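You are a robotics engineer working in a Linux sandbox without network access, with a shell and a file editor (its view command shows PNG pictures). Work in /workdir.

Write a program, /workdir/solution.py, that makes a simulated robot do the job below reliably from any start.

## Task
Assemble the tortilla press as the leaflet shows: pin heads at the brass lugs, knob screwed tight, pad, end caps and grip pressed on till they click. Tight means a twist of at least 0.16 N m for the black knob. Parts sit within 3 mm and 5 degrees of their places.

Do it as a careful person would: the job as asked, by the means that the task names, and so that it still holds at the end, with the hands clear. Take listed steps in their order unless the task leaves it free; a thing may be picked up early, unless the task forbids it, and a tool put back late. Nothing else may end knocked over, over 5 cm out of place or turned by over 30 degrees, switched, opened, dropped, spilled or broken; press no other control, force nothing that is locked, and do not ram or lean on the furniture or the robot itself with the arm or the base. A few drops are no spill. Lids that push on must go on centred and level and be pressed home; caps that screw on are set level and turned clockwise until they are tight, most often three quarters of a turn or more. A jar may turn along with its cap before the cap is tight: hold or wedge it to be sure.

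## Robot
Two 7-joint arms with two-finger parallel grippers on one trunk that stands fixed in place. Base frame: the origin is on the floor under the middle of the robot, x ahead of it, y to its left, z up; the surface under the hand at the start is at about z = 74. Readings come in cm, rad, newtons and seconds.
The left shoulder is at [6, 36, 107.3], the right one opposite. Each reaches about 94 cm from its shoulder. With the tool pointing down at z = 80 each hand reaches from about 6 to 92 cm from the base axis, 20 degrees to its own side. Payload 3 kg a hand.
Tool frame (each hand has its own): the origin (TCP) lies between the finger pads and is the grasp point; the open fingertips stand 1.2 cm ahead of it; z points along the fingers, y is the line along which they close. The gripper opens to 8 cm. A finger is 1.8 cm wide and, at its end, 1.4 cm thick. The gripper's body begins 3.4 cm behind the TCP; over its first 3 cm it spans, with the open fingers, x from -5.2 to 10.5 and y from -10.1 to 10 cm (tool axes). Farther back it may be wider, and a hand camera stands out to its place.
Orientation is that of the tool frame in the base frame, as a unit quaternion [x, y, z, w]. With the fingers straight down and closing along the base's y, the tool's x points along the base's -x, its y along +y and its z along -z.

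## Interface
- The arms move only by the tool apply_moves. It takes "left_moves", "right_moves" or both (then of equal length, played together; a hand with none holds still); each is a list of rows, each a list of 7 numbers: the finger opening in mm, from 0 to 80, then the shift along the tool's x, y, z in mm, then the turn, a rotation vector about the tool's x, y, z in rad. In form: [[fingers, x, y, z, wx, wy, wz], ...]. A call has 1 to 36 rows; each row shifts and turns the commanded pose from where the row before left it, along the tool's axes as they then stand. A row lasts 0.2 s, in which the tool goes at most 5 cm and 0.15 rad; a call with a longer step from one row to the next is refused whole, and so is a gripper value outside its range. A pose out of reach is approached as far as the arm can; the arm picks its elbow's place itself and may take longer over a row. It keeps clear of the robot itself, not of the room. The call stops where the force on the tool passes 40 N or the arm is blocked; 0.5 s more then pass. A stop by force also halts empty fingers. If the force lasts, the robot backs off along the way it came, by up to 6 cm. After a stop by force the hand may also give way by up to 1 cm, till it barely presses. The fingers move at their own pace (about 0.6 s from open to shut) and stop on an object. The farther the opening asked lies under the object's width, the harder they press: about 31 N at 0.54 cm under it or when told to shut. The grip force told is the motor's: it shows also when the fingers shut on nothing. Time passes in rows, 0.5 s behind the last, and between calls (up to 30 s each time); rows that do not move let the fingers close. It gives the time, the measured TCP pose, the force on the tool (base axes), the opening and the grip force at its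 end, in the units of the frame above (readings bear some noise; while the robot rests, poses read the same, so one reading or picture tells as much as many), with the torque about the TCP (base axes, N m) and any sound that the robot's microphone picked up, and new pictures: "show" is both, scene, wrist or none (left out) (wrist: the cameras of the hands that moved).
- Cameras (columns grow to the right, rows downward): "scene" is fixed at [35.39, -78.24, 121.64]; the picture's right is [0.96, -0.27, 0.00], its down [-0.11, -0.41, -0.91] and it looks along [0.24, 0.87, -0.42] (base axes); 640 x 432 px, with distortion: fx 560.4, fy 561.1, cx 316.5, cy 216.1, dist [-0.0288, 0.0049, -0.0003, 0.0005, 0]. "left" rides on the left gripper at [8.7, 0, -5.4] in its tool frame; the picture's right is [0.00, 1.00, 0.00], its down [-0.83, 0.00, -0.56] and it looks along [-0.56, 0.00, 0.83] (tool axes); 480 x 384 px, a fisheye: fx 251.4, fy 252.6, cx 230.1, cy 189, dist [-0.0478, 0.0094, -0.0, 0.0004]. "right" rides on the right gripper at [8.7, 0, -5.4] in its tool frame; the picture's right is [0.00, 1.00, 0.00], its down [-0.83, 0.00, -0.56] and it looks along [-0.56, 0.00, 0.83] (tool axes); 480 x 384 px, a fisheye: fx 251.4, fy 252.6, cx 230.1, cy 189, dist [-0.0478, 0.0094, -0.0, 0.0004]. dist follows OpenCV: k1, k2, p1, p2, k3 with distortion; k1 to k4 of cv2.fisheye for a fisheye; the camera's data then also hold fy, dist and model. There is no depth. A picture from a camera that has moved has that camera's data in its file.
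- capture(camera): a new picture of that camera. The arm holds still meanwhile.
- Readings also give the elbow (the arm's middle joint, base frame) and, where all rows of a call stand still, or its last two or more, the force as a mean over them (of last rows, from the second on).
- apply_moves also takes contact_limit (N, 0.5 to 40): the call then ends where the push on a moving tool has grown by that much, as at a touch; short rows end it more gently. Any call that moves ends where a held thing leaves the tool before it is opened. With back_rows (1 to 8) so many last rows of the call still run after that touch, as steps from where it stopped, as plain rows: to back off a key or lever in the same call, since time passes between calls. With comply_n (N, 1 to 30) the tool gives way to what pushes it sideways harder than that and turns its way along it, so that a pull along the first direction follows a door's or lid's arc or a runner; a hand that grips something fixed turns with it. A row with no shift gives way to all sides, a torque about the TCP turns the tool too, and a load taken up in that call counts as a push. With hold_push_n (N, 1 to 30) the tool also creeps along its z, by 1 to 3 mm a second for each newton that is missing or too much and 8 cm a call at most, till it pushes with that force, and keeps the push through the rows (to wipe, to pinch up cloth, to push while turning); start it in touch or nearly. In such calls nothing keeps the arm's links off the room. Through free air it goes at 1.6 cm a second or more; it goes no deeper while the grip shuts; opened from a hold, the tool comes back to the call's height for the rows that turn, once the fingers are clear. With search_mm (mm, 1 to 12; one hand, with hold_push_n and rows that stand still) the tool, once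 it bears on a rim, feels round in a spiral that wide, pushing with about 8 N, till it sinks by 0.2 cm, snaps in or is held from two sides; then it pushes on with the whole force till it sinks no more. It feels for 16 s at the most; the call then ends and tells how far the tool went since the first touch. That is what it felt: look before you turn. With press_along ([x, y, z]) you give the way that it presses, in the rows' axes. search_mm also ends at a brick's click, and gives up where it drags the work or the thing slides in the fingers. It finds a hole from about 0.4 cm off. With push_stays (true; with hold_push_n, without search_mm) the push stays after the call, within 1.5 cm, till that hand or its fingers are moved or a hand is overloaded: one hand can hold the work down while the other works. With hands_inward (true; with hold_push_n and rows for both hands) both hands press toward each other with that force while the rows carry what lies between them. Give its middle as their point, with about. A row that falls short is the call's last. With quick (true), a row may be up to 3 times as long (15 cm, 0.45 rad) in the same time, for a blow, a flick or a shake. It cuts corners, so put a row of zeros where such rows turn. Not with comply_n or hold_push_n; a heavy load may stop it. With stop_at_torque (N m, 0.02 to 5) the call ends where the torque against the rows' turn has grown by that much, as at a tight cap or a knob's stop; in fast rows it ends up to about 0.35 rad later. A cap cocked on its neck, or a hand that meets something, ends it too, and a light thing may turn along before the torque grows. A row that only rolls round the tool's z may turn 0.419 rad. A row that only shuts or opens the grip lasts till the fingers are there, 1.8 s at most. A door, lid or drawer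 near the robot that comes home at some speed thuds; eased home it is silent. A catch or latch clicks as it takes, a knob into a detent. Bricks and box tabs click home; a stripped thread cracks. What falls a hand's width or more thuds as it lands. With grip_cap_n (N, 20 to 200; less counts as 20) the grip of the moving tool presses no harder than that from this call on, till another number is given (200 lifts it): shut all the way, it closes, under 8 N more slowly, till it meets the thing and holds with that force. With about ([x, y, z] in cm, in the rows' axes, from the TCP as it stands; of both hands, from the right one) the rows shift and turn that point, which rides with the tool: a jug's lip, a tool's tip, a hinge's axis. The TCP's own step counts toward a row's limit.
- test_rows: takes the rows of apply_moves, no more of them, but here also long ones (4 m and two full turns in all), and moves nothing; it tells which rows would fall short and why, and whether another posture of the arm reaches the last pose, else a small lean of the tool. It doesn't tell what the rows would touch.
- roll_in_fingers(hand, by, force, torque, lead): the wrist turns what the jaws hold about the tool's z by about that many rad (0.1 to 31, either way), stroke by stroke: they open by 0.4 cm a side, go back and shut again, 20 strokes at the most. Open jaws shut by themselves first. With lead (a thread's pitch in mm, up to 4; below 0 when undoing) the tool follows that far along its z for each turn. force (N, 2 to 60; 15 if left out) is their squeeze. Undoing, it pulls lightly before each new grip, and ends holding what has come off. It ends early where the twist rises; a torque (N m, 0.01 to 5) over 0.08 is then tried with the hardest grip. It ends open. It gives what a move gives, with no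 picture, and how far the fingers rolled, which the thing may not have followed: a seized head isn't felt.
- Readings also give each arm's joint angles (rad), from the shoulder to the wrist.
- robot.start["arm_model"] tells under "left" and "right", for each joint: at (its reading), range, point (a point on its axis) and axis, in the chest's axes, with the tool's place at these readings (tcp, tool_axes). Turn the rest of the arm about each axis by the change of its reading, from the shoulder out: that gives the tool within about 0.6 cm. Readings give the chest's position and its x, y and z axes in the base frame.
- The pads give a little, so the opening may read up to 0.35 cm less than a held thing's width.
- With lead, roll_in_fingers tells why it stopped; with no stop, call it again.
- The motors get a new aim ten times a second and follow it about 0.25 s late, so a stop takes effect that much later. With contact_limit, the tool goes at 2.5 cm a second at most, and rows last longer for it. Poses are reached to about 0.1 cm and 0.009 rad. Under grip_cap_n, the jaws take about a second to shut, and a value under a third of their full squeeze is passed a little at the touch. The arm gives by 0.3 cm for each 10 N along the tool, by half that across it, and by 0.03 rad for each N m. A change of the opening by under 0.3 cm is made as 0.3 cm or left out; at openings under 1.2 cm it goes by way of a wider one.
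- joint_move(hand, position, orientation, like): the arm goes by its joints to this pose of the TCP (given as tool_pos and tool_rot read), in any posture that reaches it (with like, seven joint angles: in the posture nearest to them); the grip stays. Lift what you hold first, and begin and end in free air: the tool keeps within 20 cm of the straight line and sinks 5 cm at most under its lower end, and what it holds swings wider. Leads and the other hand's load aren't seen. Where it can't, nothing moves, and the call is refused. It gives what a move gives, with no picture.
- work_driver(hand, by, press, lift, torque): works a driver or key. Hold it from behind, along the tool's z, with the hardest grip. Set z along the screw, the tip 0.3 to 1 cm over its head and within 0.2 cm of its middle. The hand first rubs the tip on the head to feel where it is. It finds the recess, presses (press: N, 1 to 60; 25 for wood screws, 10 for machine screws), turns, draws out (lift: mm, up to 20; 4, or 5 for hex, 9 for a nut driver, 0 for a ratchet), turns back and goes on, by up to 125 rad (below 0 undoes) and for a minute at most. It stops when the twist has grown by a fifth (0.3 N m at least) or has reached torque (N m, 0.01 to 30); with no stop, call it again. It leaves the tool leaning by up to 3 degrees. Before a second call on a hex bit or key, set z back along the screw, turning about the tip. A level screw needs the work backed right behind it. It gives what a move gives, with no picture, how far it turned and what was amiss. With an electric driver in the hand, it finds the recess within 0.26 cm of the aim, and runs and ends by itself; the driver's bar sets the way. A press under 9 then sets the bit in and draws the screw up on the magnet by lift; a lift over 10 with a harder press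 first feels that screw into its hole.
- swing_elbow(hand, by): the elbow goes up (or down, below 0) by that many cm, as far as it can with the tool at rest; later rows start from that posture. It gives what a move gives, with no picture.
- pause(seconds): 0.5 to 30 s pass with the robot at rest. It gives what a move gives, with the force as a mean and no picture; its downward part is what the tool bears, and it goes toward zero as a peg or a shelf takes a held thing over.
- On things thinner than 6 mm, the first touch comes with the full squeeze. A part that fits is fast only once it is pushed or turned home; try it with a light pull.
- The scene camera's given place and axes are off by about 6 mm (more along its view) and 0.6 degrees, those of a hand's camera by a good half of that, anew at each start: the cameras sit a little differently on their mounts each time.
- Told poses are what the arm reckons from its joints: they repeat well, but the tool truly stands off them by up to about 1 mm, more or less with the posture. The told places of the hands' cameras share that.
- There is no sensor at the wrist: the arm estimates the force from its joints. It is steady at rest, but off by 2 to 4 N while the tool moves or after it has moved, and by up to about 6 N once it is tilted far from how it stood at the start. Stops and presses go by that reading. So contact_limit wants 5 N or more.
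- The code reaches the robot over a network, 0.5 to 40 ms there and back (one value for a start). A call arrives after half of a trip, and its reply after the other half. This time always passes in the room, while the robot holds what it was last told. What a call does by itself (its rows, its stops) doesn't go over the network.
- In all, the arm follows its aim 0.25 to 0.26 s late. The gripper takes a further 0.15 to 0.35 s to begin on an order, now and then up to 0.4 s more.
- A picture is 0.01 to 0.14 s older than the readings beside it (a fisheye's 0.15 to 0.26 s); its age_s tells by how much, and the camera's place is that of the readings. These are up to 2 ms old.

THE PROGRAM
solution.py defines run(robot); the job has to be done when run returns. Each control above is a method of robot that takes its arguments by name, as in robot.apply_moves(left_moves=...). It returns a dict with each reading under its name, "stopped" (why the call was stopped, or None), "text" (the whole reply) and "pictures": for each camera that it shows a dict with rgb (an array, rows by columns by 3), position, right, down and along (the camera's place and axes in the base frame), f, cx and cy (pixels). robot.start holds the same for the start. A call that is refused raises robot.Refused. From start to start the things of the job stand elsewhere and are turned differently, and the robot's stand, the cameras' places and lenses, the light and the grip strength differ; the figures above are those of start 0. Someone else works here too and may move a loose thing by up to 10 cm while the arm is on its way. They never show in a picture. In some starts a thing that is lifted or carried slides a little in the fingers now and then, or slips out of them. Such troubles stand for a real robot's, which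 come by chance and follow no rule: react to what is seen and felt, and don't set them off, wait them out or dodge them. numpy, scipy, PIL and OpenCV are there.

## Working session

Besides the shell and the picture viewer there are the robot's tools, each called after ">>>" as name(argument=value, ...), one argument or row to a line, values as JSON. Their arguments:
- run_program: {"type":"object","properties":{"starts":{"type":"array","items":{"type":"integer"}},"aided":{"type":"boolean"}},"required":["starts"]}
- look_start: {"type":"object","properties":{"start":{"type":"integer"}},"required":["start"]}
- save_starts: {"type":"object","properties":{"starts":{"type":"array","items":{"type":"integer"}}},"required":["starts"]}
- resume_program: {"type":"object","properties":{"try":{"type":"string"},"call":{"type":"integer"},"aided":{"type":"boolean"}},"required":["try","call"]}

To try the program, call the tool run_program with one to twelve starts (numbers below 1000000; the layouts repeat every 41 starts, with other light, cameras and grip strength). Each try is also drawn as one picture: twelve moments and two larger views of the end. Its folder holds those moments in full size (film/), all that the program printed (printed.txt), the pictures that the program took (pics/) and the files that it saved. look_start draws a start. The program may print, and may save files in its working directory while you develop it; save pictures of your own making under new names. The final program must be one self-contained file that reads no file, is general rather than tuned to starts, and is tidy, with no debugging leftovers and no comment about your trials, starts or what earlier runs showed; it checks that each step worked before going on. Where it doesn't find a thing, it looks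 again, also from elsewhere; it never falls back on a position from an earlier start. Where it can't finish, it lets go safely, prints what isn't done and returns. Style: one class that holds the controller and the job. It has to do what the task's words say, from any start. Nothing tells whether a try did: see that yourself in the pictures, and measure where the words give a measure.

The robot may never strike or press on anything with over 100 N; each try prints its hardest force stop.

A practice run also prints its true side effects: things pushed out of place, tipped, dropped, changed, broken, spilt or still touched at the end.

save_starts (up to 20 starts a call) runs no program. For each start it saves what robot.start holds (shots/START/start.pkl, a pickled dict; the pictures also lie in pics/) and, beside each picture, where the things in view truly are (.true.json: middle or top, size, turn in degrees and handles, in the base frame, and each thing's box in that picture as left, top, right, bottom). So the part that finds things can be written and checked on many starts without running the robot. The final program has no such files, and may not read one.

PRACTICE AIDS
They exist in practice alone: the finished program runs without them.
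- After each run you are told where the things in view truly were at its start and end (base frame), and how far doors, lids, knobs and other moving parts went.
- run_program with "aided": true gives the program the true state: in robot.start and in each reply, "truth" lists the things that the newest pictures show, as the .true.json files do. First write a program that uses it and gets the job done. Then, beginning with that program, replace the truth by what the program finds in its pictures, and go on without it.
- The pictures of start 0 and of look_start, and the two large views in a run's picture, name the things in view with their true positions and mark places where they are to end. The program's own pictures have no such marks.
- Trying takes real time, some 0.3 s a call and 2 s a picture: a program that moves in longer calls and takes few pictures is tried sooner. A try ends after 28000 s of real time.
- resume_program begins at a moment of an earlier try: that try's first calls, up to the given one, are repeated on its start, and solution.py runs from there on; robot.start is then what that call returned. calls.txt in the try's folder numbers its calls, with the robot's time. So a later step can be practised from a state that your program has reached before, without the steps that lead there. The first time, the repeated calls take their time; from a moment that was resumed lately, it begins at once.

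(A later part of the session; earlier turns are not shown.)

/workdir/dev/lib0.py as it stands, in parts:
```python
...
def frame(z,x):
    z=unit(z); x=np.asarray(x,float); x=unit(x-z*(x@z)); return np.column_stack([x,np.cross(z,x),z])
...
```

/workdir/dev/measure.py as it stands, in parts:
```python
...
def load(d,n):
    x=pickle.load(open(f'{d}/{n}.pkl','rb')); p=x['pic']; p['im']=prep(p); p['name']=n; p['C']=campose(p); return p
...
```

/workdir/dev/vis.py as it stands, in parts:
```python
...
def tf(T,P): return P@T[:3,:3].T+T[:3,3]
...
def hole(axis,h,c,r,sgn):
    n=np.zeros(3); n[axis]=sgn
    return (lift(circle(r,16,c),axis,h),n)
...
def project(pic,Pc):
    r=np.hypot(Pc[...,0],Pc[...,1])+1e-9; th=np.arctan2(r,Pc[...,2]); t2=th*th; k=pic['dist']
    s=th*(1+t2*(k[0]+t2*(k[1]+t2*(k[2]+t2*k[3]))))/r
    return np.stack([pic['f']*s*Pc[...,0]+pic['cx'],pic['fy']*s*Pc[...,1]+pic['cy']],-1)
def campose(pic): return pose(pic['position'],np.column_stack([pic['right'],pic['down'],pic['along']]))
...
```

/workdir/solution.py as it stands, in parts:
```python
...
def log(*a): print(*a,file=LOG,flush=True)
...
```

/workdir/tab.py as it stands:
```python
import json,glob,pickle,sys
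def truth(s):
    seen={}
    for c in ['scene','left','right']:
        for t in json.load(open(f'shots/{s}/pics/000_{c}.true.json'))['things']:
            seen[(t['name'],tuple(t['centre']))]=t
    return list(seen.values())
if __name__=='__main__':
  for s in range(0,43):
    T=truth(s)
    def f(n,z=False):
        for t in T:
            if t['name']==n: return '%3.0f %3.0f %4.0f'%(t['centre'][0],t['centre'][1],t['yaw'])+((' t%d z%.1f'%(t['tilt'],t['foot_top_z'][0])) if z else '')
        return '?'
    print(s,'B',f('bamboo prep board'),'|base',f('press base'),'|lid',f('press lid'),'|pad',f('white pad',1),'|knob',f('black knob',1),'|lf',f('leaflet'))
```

```bash
cd /workdir
mkdir -p src && cat > src/a_geometry.py <<'E'
"""Assembles the tortilla press in the leaflet's order, guided by the two hand cameras.

Lengths are in cm and angles in degrees; a pose is a 4 x 4 matrix. Parts are found by fitting
their edges to the pictures. A step that goes wrong raises RuntimeError and is taken up again.
"""
from itertools import product
from types import SimpleNamespace

import cv2
import numpy as np
from numpy.linalg import inv, norm
from scipy.spatial.transform import Rotation

X, Y, Z = range(3)


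# ---------------------------------------------------------------- poses and solids

def unit(v):
    return v / (norm(v, axis=-1, keepdims=True) + 1e-12)


def shift(x=0.0, y=0.0, z=0.0):
    pose = np.eye(4)
    pose[:3, 3] = x, y, z
    return pose


def twist(vector):
    """The pose made of a shift and a rotation vector in rad."""
    pose = shift(*vector[:3])
    pose[:3, :3] = Rotation.from_rotvec(vector[3:]).as_matrix()
    return pose


def untwist(pose):
    return np.r_[pose[:3, 3], Rotation.from_matrix(pose[:3, :3]).as_rotvec()]


def turn(axis, degrees):
    return twist(np.eye(6)[3 + axis] * np.radians(degrees))


def carry(pose, points):
    return np.asarray(points) @ pose[:3, :3].T + pose[:3, 3]


def heading(pose):
    return np.degrees(np.arctan2(-pose[0, 1], pose[1, 1]))


def apart(a, b):
    return norm(a[:2, 3] - b[:2, 3])


def circle(radius, n, centre=(0, 0), phase=0.0):
    angles = (np.arange(n) + phase) * 2 * np.pi / n
    return np.array(centre) + radius * np.column_stack([np.cos(angles), np.sin(angles)])


def loft(axis, *sections):
    """A convex solid through (height, outline) sections that are stacked along an axis."""
    return np.array([np.insert(np.array(outline, float), axis, h, axis=1) for h, outline in sections])


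def rectangle(x0, x1, y0, y1):
    return [(x0, y0), (x1, y0), (x1, y1), (x0, y1)]


def prism(axis, outline, low, high):
    return loft(axis, (low, outline), (high, outline))


def box(x0, x1, y0, y1, z0, z1):
    return prism(Z, rectangle(x0, x1, y0, y1), z0, z1)


def lathe(axis, profile, n=24, centre=(0, 0)):
    return loft(axis, *[(h, circle(radius, n, centre)) for h, radius in profile])


def ring(axis, height, facing, radius, centre=(0, 0), n=16):
    """A round mark on a face, such as the rim of a hole."""
    return loft(axis, (height + 0.03 * facing, circle(radius, n, centre)))[0], np.eye(3)[axis] * facing


def make_shape(solids, rings=(), step=0.25):
    """Points along all edges, with the faces that meet there, and the solids' bounding planes."""
    edges, planes = [], []
    for index, solid in enumerate(solids):
        following = np.roll(solid, -1, axis=1)
        middles = (solid[:-1] + following[1:]) / 2
        sides = unit(np.cross(following[1:] - solid[:-1], solid[1:] - following[:-1]))
        sides *= np.sign(((middles - solid.mean((0, 1))) * sides).sum(-1))[..., None]
        end = unit(np.cross(solid[0, 1] - solid[0, 0], solid[0, 2] - solid[0, 1]))
        end *= np.sign(end @ (solid[-1, 0] - solid[0, 0]))
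        faces = np.concatenate([0 * sides[:1] - end, sides, 0 * sides[:1] + end])
        edges += [(solid, following, faces[:-1], faces[1:], index),
                  (solid[:-1], solid[1:], sides, np.roll(sides, 1, axis=1), index)]
        normals = np.vstack([-end, end, sides.reshape(-1, 3)])
        planes.append((normals, (normals * np.vstack([solid[0, 0], solid[-1, 0], middles.reshape(-1, 3)])).sum(1)))
    edges += [(rim, np.roll(rim, -1, axis=0), 0 * rim + facing, 0 * rim + facing, -1) for rim, facing in rings]
    start, stop, front, back = (np.vstack([edge[k].reshape(-1, 3) for edge in edges]) for k in range(4))
    owner = np.concatenate([np.full(edge[0].size // 3, edge[4]) for edge in edges])
    length = norm(stop - start, axis=1)
    count = np.maximum(1, np.round(length / step)).astype(int)
    of = np.repeat(np.arange(len(start)), count)
    along = np.concatenate([(np.arange(n) + 0.5) / n for n in count])
    centre = (start.min(0) + start.max(0)) / 2
    return SimpleNamespace(
        points=start[of] + (stop - start)[of] * along[:, None], tangent=unit(stop - start)[of],
        length=(length / count)[of], front=front[of], back=back[of], owner=owner[of],
        crease=(((front * back).sum(1) < 0.8) | (owner < 0))[of], planes=planes, corners=start,
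        centre=centre, radius=norm(start - centre, axis=1).max())


def hidden(shape, points, eye, owner=None, grow=0.02):
    """Which of the points the shape hides from the eye; all in the shape's own frame."""
    result = np.zeros(len(points), bool)
    for index, (normals, offsets) in enumerate(shape.planes):
        rate = (eye - points) @ normals.T + 1e-9
        crossing = (offsets + grow - points @ normals.T) / rate
        hit = np.where(rate < 0, crossing, 0).max(1) < np.where(rate > 0, crossing, 1).min(1).clip(max=1)
        result |= hit & (owner != index) & (np.where(rate > 0, crossing, 1).min(1) > 0)
    return result


def gap(shape, pose, other, other_pose):
    """About the least distance between two placed shapes; below 0 where they overlap."""
    relative = inv(pose) @ other_pose
    return min((points @ normals.T - offsets).max(1).min()
               for solid, points in ((shape, carry(relative, other.points)), (other, carry(inv(relative), shape.points)))
               for normals, offsets in solid.planes)


def hand_shape(opening):
    """The gripper and its camera in the tool frame."""
    solids = [box(-2.2, 3.3, -10.1, 10.1, -10, -3.4), box(-5.2, -2.2, -2.5, 2.5, -10, -4.3)]
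    for side in (-1, 1):
        def section(inner, outer, half=0.95):
            return rectangle(-half, half, side * (opening / 2 + inner), side * (opening / 2 + outer))
        solids += [prism(Z, section(0, 1.45), -1.0, 1.2),
                   loft(Z, (-3.4, section(1.6, 3.6, 1.2)), (-1.0, section(0.3, 1.6)))]
    return make_shape(solids, step=0.6)


# ---------------------------------------------------------------- the kit

TABLE, BOARD = 74.0, 75.4                # heights of the table top and of the board's top
BOARD_HALF = np.array([18.0, 41.0])
LUG, LUG_SIDE = 10.42, 2.14              # a lug's distance from the base's middle, and its outer face
SHORT, TALL = shift(-LUG, 0, 3.87), shift(LUG, 0, 6.6)
STUD = (-2.0, -5.2)
UPRIGHT = np.eye(4)
DOWN = turn(Y, 180)                      # the tool pointing down, its camera toward -x
CAMERA = make_shape([box(6.5, 10.5, -2, 2, -9, -3.9)], step=0.6)

# How a part's colour stands out from wood, as weights of log(G), log(R/G) and log(G/B).
RED, BLACK, WHITE, STEEL, BROWN = (0, 2.5, 0), (-1.5, 0, -0.5), (1, -1, -3), (0, -2, -4), (-2, 3, 0)


def base_shape():
    solids = [lathe(Z, [(1.2, 8.5), (2.35, 8.5)], 72), box(LUG - 0.75, LUG + 0.75, -0.86, 0.86, 2.15, 5.77)]
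    rings = [ring(Z, 2.37, 1, 8.23, n=72)]
    for x, _, z in (SHORT[:3, 3], TALL[:3, 3]):
        solids.append(box(np.sign(x) * 8, x + np.sign(x) * 1.2, -LUG_SIDE, LUG_SIDE, 1.2, 2.15))
        arch = [(x - 1.2, 2.15), (x + 1.2, 2.15), *circle(1.2, 24, (x, z))[:13]]
        for side in (-1, 1):
            solids.append(prism(Y, arch, side * 0.86, side * LUG_SIDE))
            rings += [ring(Y, side * LUG_SIDE, side, 0.43, (x, z)), ring(Y, side * 0.86, -side, 0.43, (x, z))]
    return make_shape(solids, rings)


def lid_shape():
    solids = [lathe(Z, [(0, 8.5), (0.8, 8.5)], 72), lathe(Z, [(0.8, 7.5), (0.95, 7.5)], 72),
              box(-7, 7, -0.8, 0.8, 0.95, 2.73), box(-LUG + 1.07, -7, -0.8, 0.8, 1.0, 2.18),
              box(-LUG - 1.07, -LUG + 1.07, -0.8, 0.8, 0.38, 2.52), lathe(Z, [(0.95, 0.3), (2.05, 0.3)], 16, STUD)]
    solids += [box(x - 0.22, x + 0.22, -0.8, 0.8, 2.73, 3.0) for x in (-2.33, 1.35)]
    return make_shape(solids, [ring(Y, side * 0.8, side, 0.43, (-LUG, 1.45)) for side in (-1, 1)])


def kind(shape, colour, outline, footprint, rests=(), grasp=(0, 0, 0), width=0.0, yaws=(0, 180), blob=None):
    """A kind of part. outline: its length and width from above; footprint: (x, radius) of circles that
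    cover it; rests: the ways it may lie, the wanted one first; grasp: where the TCP takes it, width: the
    opening then, and yaws: the hand's turns on it, the best first."""
    return SimpleNamespace(shape=shape, colour=np.array(colour, np.float32), outline=outline, width=width,
                           blob=np.array(blob or colour, np.float32), footprint=np.array(footprint, float),
                           rests=[UPRIGHT, *rests], grasps=[shift(*grasp) @ turn(Z, yaw) @ DOWN for yaw in yaws])


ON_END = [turn(Y, 90), turn(Y, -90)]
KINDS = {
    "board": kind(make_shape([box(-18, 18, -41, 41, -1.4, 0)], step=1.0), (4, -4, 2), (36, 82), []),
    "cradle": kind(make_shape([box(x - 0.35, x + 0.35, -1.1, 1.1, -1.6, 0.2) for x in (1.0, 4.3)]),
                   BROWN, (4, 2), [(1, 1.2), (4.3, 1.2)]),
    "base": kind(base_shape(), RED, (16, 16), [(0, 8.5), (-LUG, 2.5), (LUG, 2.5)], blob=(0, -2, -3)),
    "lid": kind(lid_shape(), RED, (16, 16), [(0, 8.5), (-LUG, 1.4)], grasp=(-0.6, 0, 2.3), width=1.6),
    "pin": kind(make_shape([lathe(X, [(-1.1, 0.9), (0, 0.9)]), lathe(X, [(0, 0.38), (5.3, 0.38), (5.8, 0.17)])]),
                STEEL, (7, 1.1), [(-0.5, 1.1), (2, 0.8), (4.8, 1)], [turn(Y, 7.2), turn(Y, -90)],
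                grasp=(-0.95, 0, 0), width=1.7),
    "cap": kind(make_shape([prism(X, circle(0.924, 6), -0.9, 0.9)], [ring(X, 0.9, 1, 0.4)], 0.15),
                BLACK, (1.9, 1.9), [(0, 1.3)], ON_END, grasp=(-0.15, 0, 0.5), width=1.72, yaws=(180, 0)),
    "pad": kind(make_shape([box(-1.5, 1.5, -1.15, 1.15, 1.25, 1.8), box(-1.5, 1.5, -1.15, -0.85, 0, 1.25),
                            box(-1.5, 1.5, 0.85, 1.15, 0, 1.25)], step=0.2),
                WHITE, (3, 2.4), [(0, 1.9)], [turn(X, 90), turn(X, 180), turn(Y, 90)], grasp=(0, 0, 1.7), width=2.25),
    "knob": kind(make_shape([lathe(Z, [(0.7, 1.57), (2.55, 1.57), (2.8, 1.35)]), lathe(Z, [(0, 1.0), (0.7, 1.0)])],
                            [ring(Z, 0, -1, 0.35)]),
                 BLACK, (3.2, 3.2), [(0, 1.8)], [turn(X, 90), turn(X, 180)], grasp=(0, 0, 2.0), width=3.17,
                 yaws=range(0, 360, 30)),
    "lever": kind(make_shape([box(-7.4, 11.4, -0.8, 0.8, -0.8, 0.8), lathe(X, [(-11.4, 0.3), (-11.0, 0.55), (-7.4, 0.55)])],
                             [ring(Y, side * 0.8, side, 0.43, (LUG, 0)) for side in (-1, 1)]),
                  STEEL, (22, 1.8), [(x, 1.6) for x in np.linspace(-10.4, 10.4, 9)], [turn(X, 90)],
                  grasp=(3.0, 0, 0.55), width=1.58),
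    "grip": kind(make_shape([prism(X, circle(1.407, 8, phase=0.5), -4.25, 4.25)], [ring(X, 4.25, 1, 0.6)]),
                 BROWN, (8.5, 2.7), [(-3, 1.9), (0, 1.9), (3, 1.9)], ON_END, grasp=(0.5, 0, 0.3), width=2.57),
}
KIT = {"base": 1, "lid": 1, "lever": 1, "grip": 1, "knob": 1, "pad": 1, "pin": 2, "cap": 2}
CRADLE_HEIGHT = 1.6                      # of a pin's axis over the board
E
cat > /tmp/col.py <<'E'
import sys,pickle,json,numpy as np,cv2
sys.path.insert(0,'/workdir'); sys.path.insert(0,'/workdir/dev')
from vis import project,campose,tf
from tab import truth
from collections import defaultdict
D=defaultdict(list)
for s in range(43):
    P=pickle.load(open(f'/workdir/shots/{s}/start.pkl','rb'))['pictures']; T=truth(s)
    B=np.array([t for t in T if 'board' in t['name']][0]['centre'])
    for c in('left','right'):
        p=P[c]; im=np.log(cv2.GaussianBlur(p['rgb'].astype(np.float32),(0,0),.8)+10); F=np.dstack([im[...,1],im[...,0]-im[...,1],im[...,1]-im[...,2]])
        def at(X):
            uv=project(p,tf(np.linalg.inv(campose(p)),np.array(X,float)))
            return F[int(uv[1]+.5),int(uv[0]+.5)] if 30<uv[0]<440 and 20<uv[1]<260 and np.hypot(uv[0]-230,uv[1]-189)<220 else None
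        for t in T+[dict(name='table',centre=[B[0]+20,B[1]-30,74],o=[-5,-2.5]),dict(name='table',centre=[B[0]+20,B[1]+38,74],o=[-4,1]),dict(name='table',centre=[B[0],B[1]-44,74],o=[0,5.5])]:
            X=np.array(t['centre'],float); n=t['name']
            if 'board' in n or n=='leaflet' or 'wall' in n: continue
            if 'base' in n: X[2]=77.8
            o=t.get('o',[0,-12] if 'press' in n and 'lever' not in n else [0,2.8] if 'lever' in n else [3,0] if 'pin' in n else [0,3.5])
            a,b=at(X),at([X[0]+o[0],X[1]+o[1],75.4])
            if a is not None and b is not None: D[n].append(a-b)
for n,v in D.items():
    if len(v)>10: print(n.ljust(14),len(v),*['%s %s'%(k,np.percentile(np.array(v)[:,i],[5,50,95]).round(2)) for i,k in enumerate('Lab')])
E
python3 /tmp/col.py
```

```text
press base     84 L [-0.43 -0.05  0.98] a [-0.38 -0.17 -0.13] b [-0.46 -0.37 -0.24]
press lid      49 L [-1.85 -1.17 -0.94] a [0.69 0.84 1.3 ] b [-0.38 -0.31 -0.2 ]
steel pin      116 L [-0.49 -0.21  0.11] a [-0.16 -0.1   0.02] b [-0.37 -0.27 -0.02]
wooden grip    62 L [-1.11 -0.62 -0.3 ] a [0.04 0.14 0.26] b [-0.21 -0.14  0.06]
black end cap  169 L [-1.51 -1.13 -0.45] a [-0.17 -0.08  0.06] b [-0.41 -0.22  0.11]
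table          136 L [-0.55 -0.3  -0.03] a [-0.01  0.06  0.1 ] b [-0.11 -0.04  0.03]
press lever    44 L [-0.08  0.24  0.54] a [-0.17 -0.15 -0.09] b [-0.38 -0.33 -0.21]
white pad      34 L [0.31 0.43 0.61] a [-0.21 -0.19 -0.15] b [-0.42 -0.36 -0.28]
black knob     32 L [-1.09 -0.86 -0.07] a [-0.25 -0.2  -0.1 ] b [-0.45 -0.37 -0.17]
```

```bash
cd /workdir; ls; cat src/a_geometry.py
```

```text
dev
m0.png
m1.png
pics
runs
shots
solution.py
src
start0
tab.py
"""Assembles the tortilla press in the leaflet's order, guided by the two hand cameras.

Lengths are in cm and angles in degrees; a pose is a 4 x 4 matrix. Parts are found by fitting
their edges to the pictures. A step that goes wrong raises RuntimeError and is taken up again.
"""
from itertools import product
from types import SimpleNamespace

import cv2
import numpy as np
from numpy.linalg import inv, norm
from scipy.spatial.transform import Rotation

X, Y, Z = range(3)


# ---------------------------------------------------------------- poses and solids

def unit(v):
    return v / (norm(v, axis=-1, keepdims=True) + 1e-12)


def shift(x=0.0, y=0.0, z=0.0):
    pose = np.eye(4)
    pose[:3, 3] = x, y, z
    return pose


def twist(vector):
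    """The pose made of a shift and a rotation vector in rad."""
    pose = shift(*vector[:3])
    pose[:3, :3] = Rotation.from_rotvec(vector[3:]).as_matrix()
    return pose


def untwist(pose):
    return np.r_[pose[:3, 3], Rotation.from_matrix(pose[:3, :3]).as_rotvec()]


def turn(axis, degrees):
    return twist(np.eye(6)[3 + axis] * np.radians(degrees))


def carry(pose, points):
    return np.asarray(points) @ pose[:3, :3].T + pose[:3, 3]


def heading(pose):
    return np.degrees(np.arctan2(-pose[0, 1], pose[1, 1]))


def apart(a, b):
    return norm(a[:2, 3] - b[:2, 3])


def circle(radius, n, centre=(0, 0), phase=0.0):
    angles = (np.arange(n) + phase) * 2 * np.pi / n
    return np.array(centre) + radius * np.column_stack([np.cos(angles), np.sin(angles)])


def loft(axis, *sections):
    """A convex solid through (height, outline) sections that are stacked along an axis."""
    return np.array([np.insert(np.array(outline, float), axis, h, axis=1) for h, outline in sections])


def rectangle(x0, x1, y0, y1):
    return [(x0, y0), (x1, y0), (x1, y1), (x0, y1)]


def prism(axis, outline, low, high):
    return loft(axis, (low, outline), (high, outline))


def box(x0, x1, y0, y1, z0, z1):
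    return prism(Z, rectangle(x0, x1, y0, y1), z0, z1)


def lathe(axis, profile, n=24, centre=(0, 0)):
    return loft(axis, *[(h, circle(radius, n, centre)) for h, radius in profile])


def ring(axis, height, facing, radius, centre=(0, 0), n=16):
    """A round mark on a face, such as the rim of a hole."""
    return loft(axis, (height + 0.03 * facing, circle(radius, n, centre)))[0], np.eye(3)[axis] * facing


def make_shape(solids, rings=(), step=0.25):
    """Points along all edges, with the faces that meet there, and the solids' bounding planes."""
    edges, planes = [], []
    for index, solid in enumerate(solids):
        following = np.roll(solid, -1, axis=1)
        middles = (solid[:-1] + following[1:]) / 2
        sides = unit(np.cross(following[1:] - solid[:-1], solid[1:] - following[:-1]))
        sides *= np.sign(((middles - solid.mean((0, 1))) * sides).sum(-1))[..., None]
        end = unit(np.cross(solid[0, 1] - solid[0, 0], solid[0, 2] - solid[0, 1]))
        end *= np.sign(end @ (solid[-1, 0] - solid[0, 0]))
        faces = np.concatenate([0 * sides[:1] - end, sides, 0 * sides[:1] + end])
        edges += [(solid, following, faces[:-1], faces[1:], index),
                  (solid[:-1], solid[1:], sides, np.roll(sides, 1, axis=1), index)]
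        normals = np.vstack([-end, end, sides.reshape(-1, 3)])
        planes.append((normals, (normals * np.vstack([solid[0, 0], solid[-1, 0], middles.reshape(-1, 3)])).sum(1)))
    edges += [(rim, np.roll(rim, -1, axis=0), 0 * rim + facing, 0 * rim + facing, -1) for rim, facing in rings]
    start, stop, front, back = (np.vstack([edge[k].reshape(-1, 3) for edge in edges]) for k in range(4))
    owner = np.concatenate([np.full(edge[0].size // 3, edge[4]) for edge in edges])
    length = norm(stop - start, axis=1)
    count = np.maximum(1, np.round(length / step)).astype(int)
    of = np.repeat(np.arange(len(start)), count)
    along = np.concatenate([(np.arange(n) + 0.5) / n for n in count])
    centre = (start.min(0) + start.max(0)) / 2
    return SimpleNamespace(
        points=start[of] + (stop - start)[of] * along[:, None], tangent=unit(stop - start)[of],
        length=(length / count)[of], front=front[of], back=back[of], owner=owner[of],
        crease=(((front * back).sum(1) < 0.8) | (owner < 0))[of], planes=planes, corners=start,
        centre=centre, radius=norm(start - centre, axis=1).max())


def hidden(shape, points, eye, owner=None, grow=0.02):
    """Which of the points the shape hides from the eye; all in the shape's own frame."""
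    result = np.zeros(len(points), bool)
    for index, (normals, offsets) in enumerate(shape.planes):
        rate = (eye - points) @ normals.T + 1e-9
        crossing = (offsets + grow - points @ normals.T) / rate
        hit = np.where(rate < 0, crossing, 0).max(1) < np.where(rate > 0, crossing, 1).min(1).clip(max=1)
        result |= hit & (owner != index) & (np.where(rate > 0, crossing, 1).min(1) > 0)
    return result


def gap(shape, pose, other, other_pose):
    """About the least distance between two placed shapes; below 0 where they overlap."""
    relative = inv(pose) @ other_pose
    return min((points @ normals.T - offsets).max(1).min()
               for solid, points in ((shape, carry(relative, other.points)), (other, carry(inv(relative), shape.points)))
               for normals, offsets in solid.planes)


def hand_shape(opening):
    """The gripper and its camera in the tool frame."""
    solids = [box(-2.2, 3.3, -10.1, 10.1, -10, -3.4), box(-5.2, -2.2, -2.5, 2.5, -10, -4.3)]
    for side in (-1, 1):
        def section(inner, outer, half=0.95):
            return rectangle(-half, half, side * (opening / 2 + inner), side * (opening / 2 + outer))
        solids += [prism(Z, section(0, 1.45), -1.0, 1.2),
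                   loft(Z, (-3.4, section(1.6, 3.6, 1.2)), (-1.0, section(0.3, 1.6)))]
    return make_shape(solids, step=0.6)


# ---------------------------------------------------------------- the kit

TABLE, BOARD = 74.0, 75.4                # heights of the table top and of the board's top
BOARD_HALF = np.array([18.0, 41.0])
LUG, LUG_SIDE = 10.42, 2.14              # a lug's distance from the base's middle, and its outer face
SHORT, TALL = shift(-LUG, 0, 3.87), shift(LUG, 0, 6.6)
STUD = (-2.0, -5.2)
UPRIGHT = np.eye(4)
DOWN = turn(Y, 180)                      # the tool pointing down, its camera toward -x
CAMERA = make_shape([box(6.5, 10.5, -2, 2, -9, -3.9)], step=0.6)

# How a part's colour stands out from wood, as weights of log(G), log(R/G) and log(G/B).
RED, BLACK, WHITE, STEEL, BROWN = (0, 2.5, 0), (-1.5, 0, -0.5), (1, -1, -3), (0, -2, -4), (-2, 3, 0)


def base_shape():
    solids = [lathe(Z, [(1.2, 8.5), (2.35, 8.5)], 72), box(LUG - 0.75, LUG + 0.75, -0.86, 0.86, 2.15, 5.77)]
    rings = [ring(Z, 2.37, 1, 8.23, n=72)]
    for x, _, z in (SHORT[:3, 3], TALL[:3, 3]):
        solids.append(box(np.sign(x) * 8, x + np.sign(x) * 1.2, -LUG_SIDE, LUG_SIDE, 1.2, 2.15))
        arch = [(x - 1.2, 2.15), (x + 1.2, 2.15), *circle(1.2, 24, (x, z))[:13]]
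        for side in (-1, 1):
            solids.append(prism(Y, arch, side * 0.86, side * LUG_SIDE))
            rings += [ring(Y, side * LUG_SIDE, side, 0.43, (x, z)), ring(Y, side * 0.86, -side, 0.43, (x, z))]
    return make_shape(solids, rings)


def lid_shape():
    solids = [lathe(Z, [(0, 8.5), (0.8, 8.5)], 72), lathe(Z, [(0.8, 7.5), (0.95, 7.5)], 72),
              box(-7, 7, -0.8, 0.8, 0.95, 2.73), box(-LUG + 1.07, -7, -0.8, 0.8, 1.0, 2.18),
              box(-LUG - 1.07, -LUG + 1.07, -0.8, 0.8, 0.38, 2.52), lathe(Z, [(0.95, 0.3), (2.05, 0.3)], 16, STUD)]
    solids += [box(x - 0.22, x + 0.22, -0.8, 0.8, 2.73, 3.0) for x in (-2.33, 1.35)]
    return make_shape(solids, [ring(Y, side * 0.8, side, 0.43, (-LUG, 1.45)) for side in (-1, 1)])


def kind(shape, colour, outline, footprint, rests=(), grasp=(0, 0, 0), width=0.0, yaws=(0, 180), blob=None):
    """A kind of part. outline: its length and width from above; footprint: (x, radius) of circles that
    cover it; rests: the ways it may lie, the wanted one first; grasp: where the TCP takes it, width: the
    opening then, and yaws: the hand's turns on it, the best first."""
    return SimpleNamespace(shape=shape, colour=np.array(colour, np.float32), outline=outline, width=width,
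                           blob=np.array(blob or colour, np.float32), footprint=np.array(footprint, float),
                           rests=[UPRIGHT, *rests], grasps=[shift(*grasp) @ turn(Z, yaw) @ DOWN for yaw in yaws])


ON_END = [turn(Y, 90), turn(Y, -90)]
KINDS = {
    "board": kind(make_shape([box(-18, 18, -41, 41, -1.4, 0)], step=1.0), (4, -4, 2), (36, 82), []),
    "cradle": kind(make_shape([box(x - 0.35, x + 0.35, -1.1, 1.1, -1.6, 0.2) for x in (1.0, 4.3)]),
                   BROWN, (4, 2), [(1, 1.2), (4.3, 1.2)]),
    "base": kind(base_shape(), RED, (16, 16), [(0, 8.5), (-LUG, 2.5), (LUG, 2.5)], blob=(0, -2, -3)),
    "lid": kind(lid_shape(), RED, (16, 16), [(0, 8.5), (-LUG, 1.4)], grasp=(-0.6, 0, 2.3), width=1.6),
    "pin": kind(make_shape([lathe(X, [(-1.1, 0.9), (0, 0.9)]), lathe(X, [(0, 0.38), (5.3, 0.38), (5.8, 0.17)])]),
                STEEL, (7, 1.1), [(-0.5, 1.1), (2, 0.8), (4.8, 1)], [turn(Y, 7.2), turn(Y, -90)],
                grasp=(-0.95, 0, 0), width=1.7),
    "cap": kind(make_shape([prism(X, circle(0.924, 6), -0.9, 0.9)], [ring(X, 0.9, 1, 0.4)], 0.15),
                BLACK, (1.9, 1.9), [(0, 1.3)], ON_END, grasp=(-0.15, 0, 0.5), width=1.72, yaws=(180, 0)),
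    "pad": kind(make_shape([box(-1.5, 1.5, -1.15, 1.15, 1.25, 1.8), box(-1.5, 1.5, -1.15, -0.85, 0, 1.25),
                            box(-1.5, 1.5, 0.85, 1.15, 0, 1.25)], step=0.2),
                WHITE, (3, 2.4), [(0, 1.9)], [turn(X, 90), turn(X, 180), turn(Y, 90)], grasp=(0, 0, 1.7), width=2.25),
    "knob": kind(make_shape([lathe(Z, [(0.7, 1.57), (2.55, 1.57), (2.8, 1.35)]), lathe(Z, [(0, 1.0), (0.7, 1.0)])],
                            [ring(Z, 0, -1, 0.35)]),
                 BLACK, (3.2, 3.2), [(0, 1.8)], [turn(X, 90), turn(X, 180)], grasp=(0, 0, 2.0), width=3.17,
                 yaws=range(0, 360, 30)),
    "lever": kind(make_shape([box(-7.4, 11.4, -0.8, 0.8, -0.8, 0.8), lathe(X, [(-11.4, 0.3), (-11.0, 0.55), (-7.4, 0.55)])],
                             [ring(Y, side * 0.8, side, 0.43, (LUG, 0)) for side in (-1, 1)]),
                  STEEL, (22, 1.8), [(x, 1.6) for x in np.linspace(-10.4, 10.4, 9)], [turn(X, 90)],
                  grasp=(3.0, 0, 0.55), width=1.58),
    "grip": kind(make_shape([prism(X, circle(1.407, 8, phase=0.5), -4.25, 4.25)], [ring(X, 4.25, 1, 0.6)]),
                 BROWN, (8.5, 2.7), [(-3, 1.9), (0, 1.9), (3, 1.9)], ON_END, grasp=(0.5, 0, 0.3), width=2.57),
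}
KIT = {"base": 1, "lid": 1, "lever": 1, "grip": 1, "knob": 1, "pad": 1, "pin": 2, "cap": 2}
CRADLE_HEIGHT = 1.6                      # of a pin's axis over the board
```

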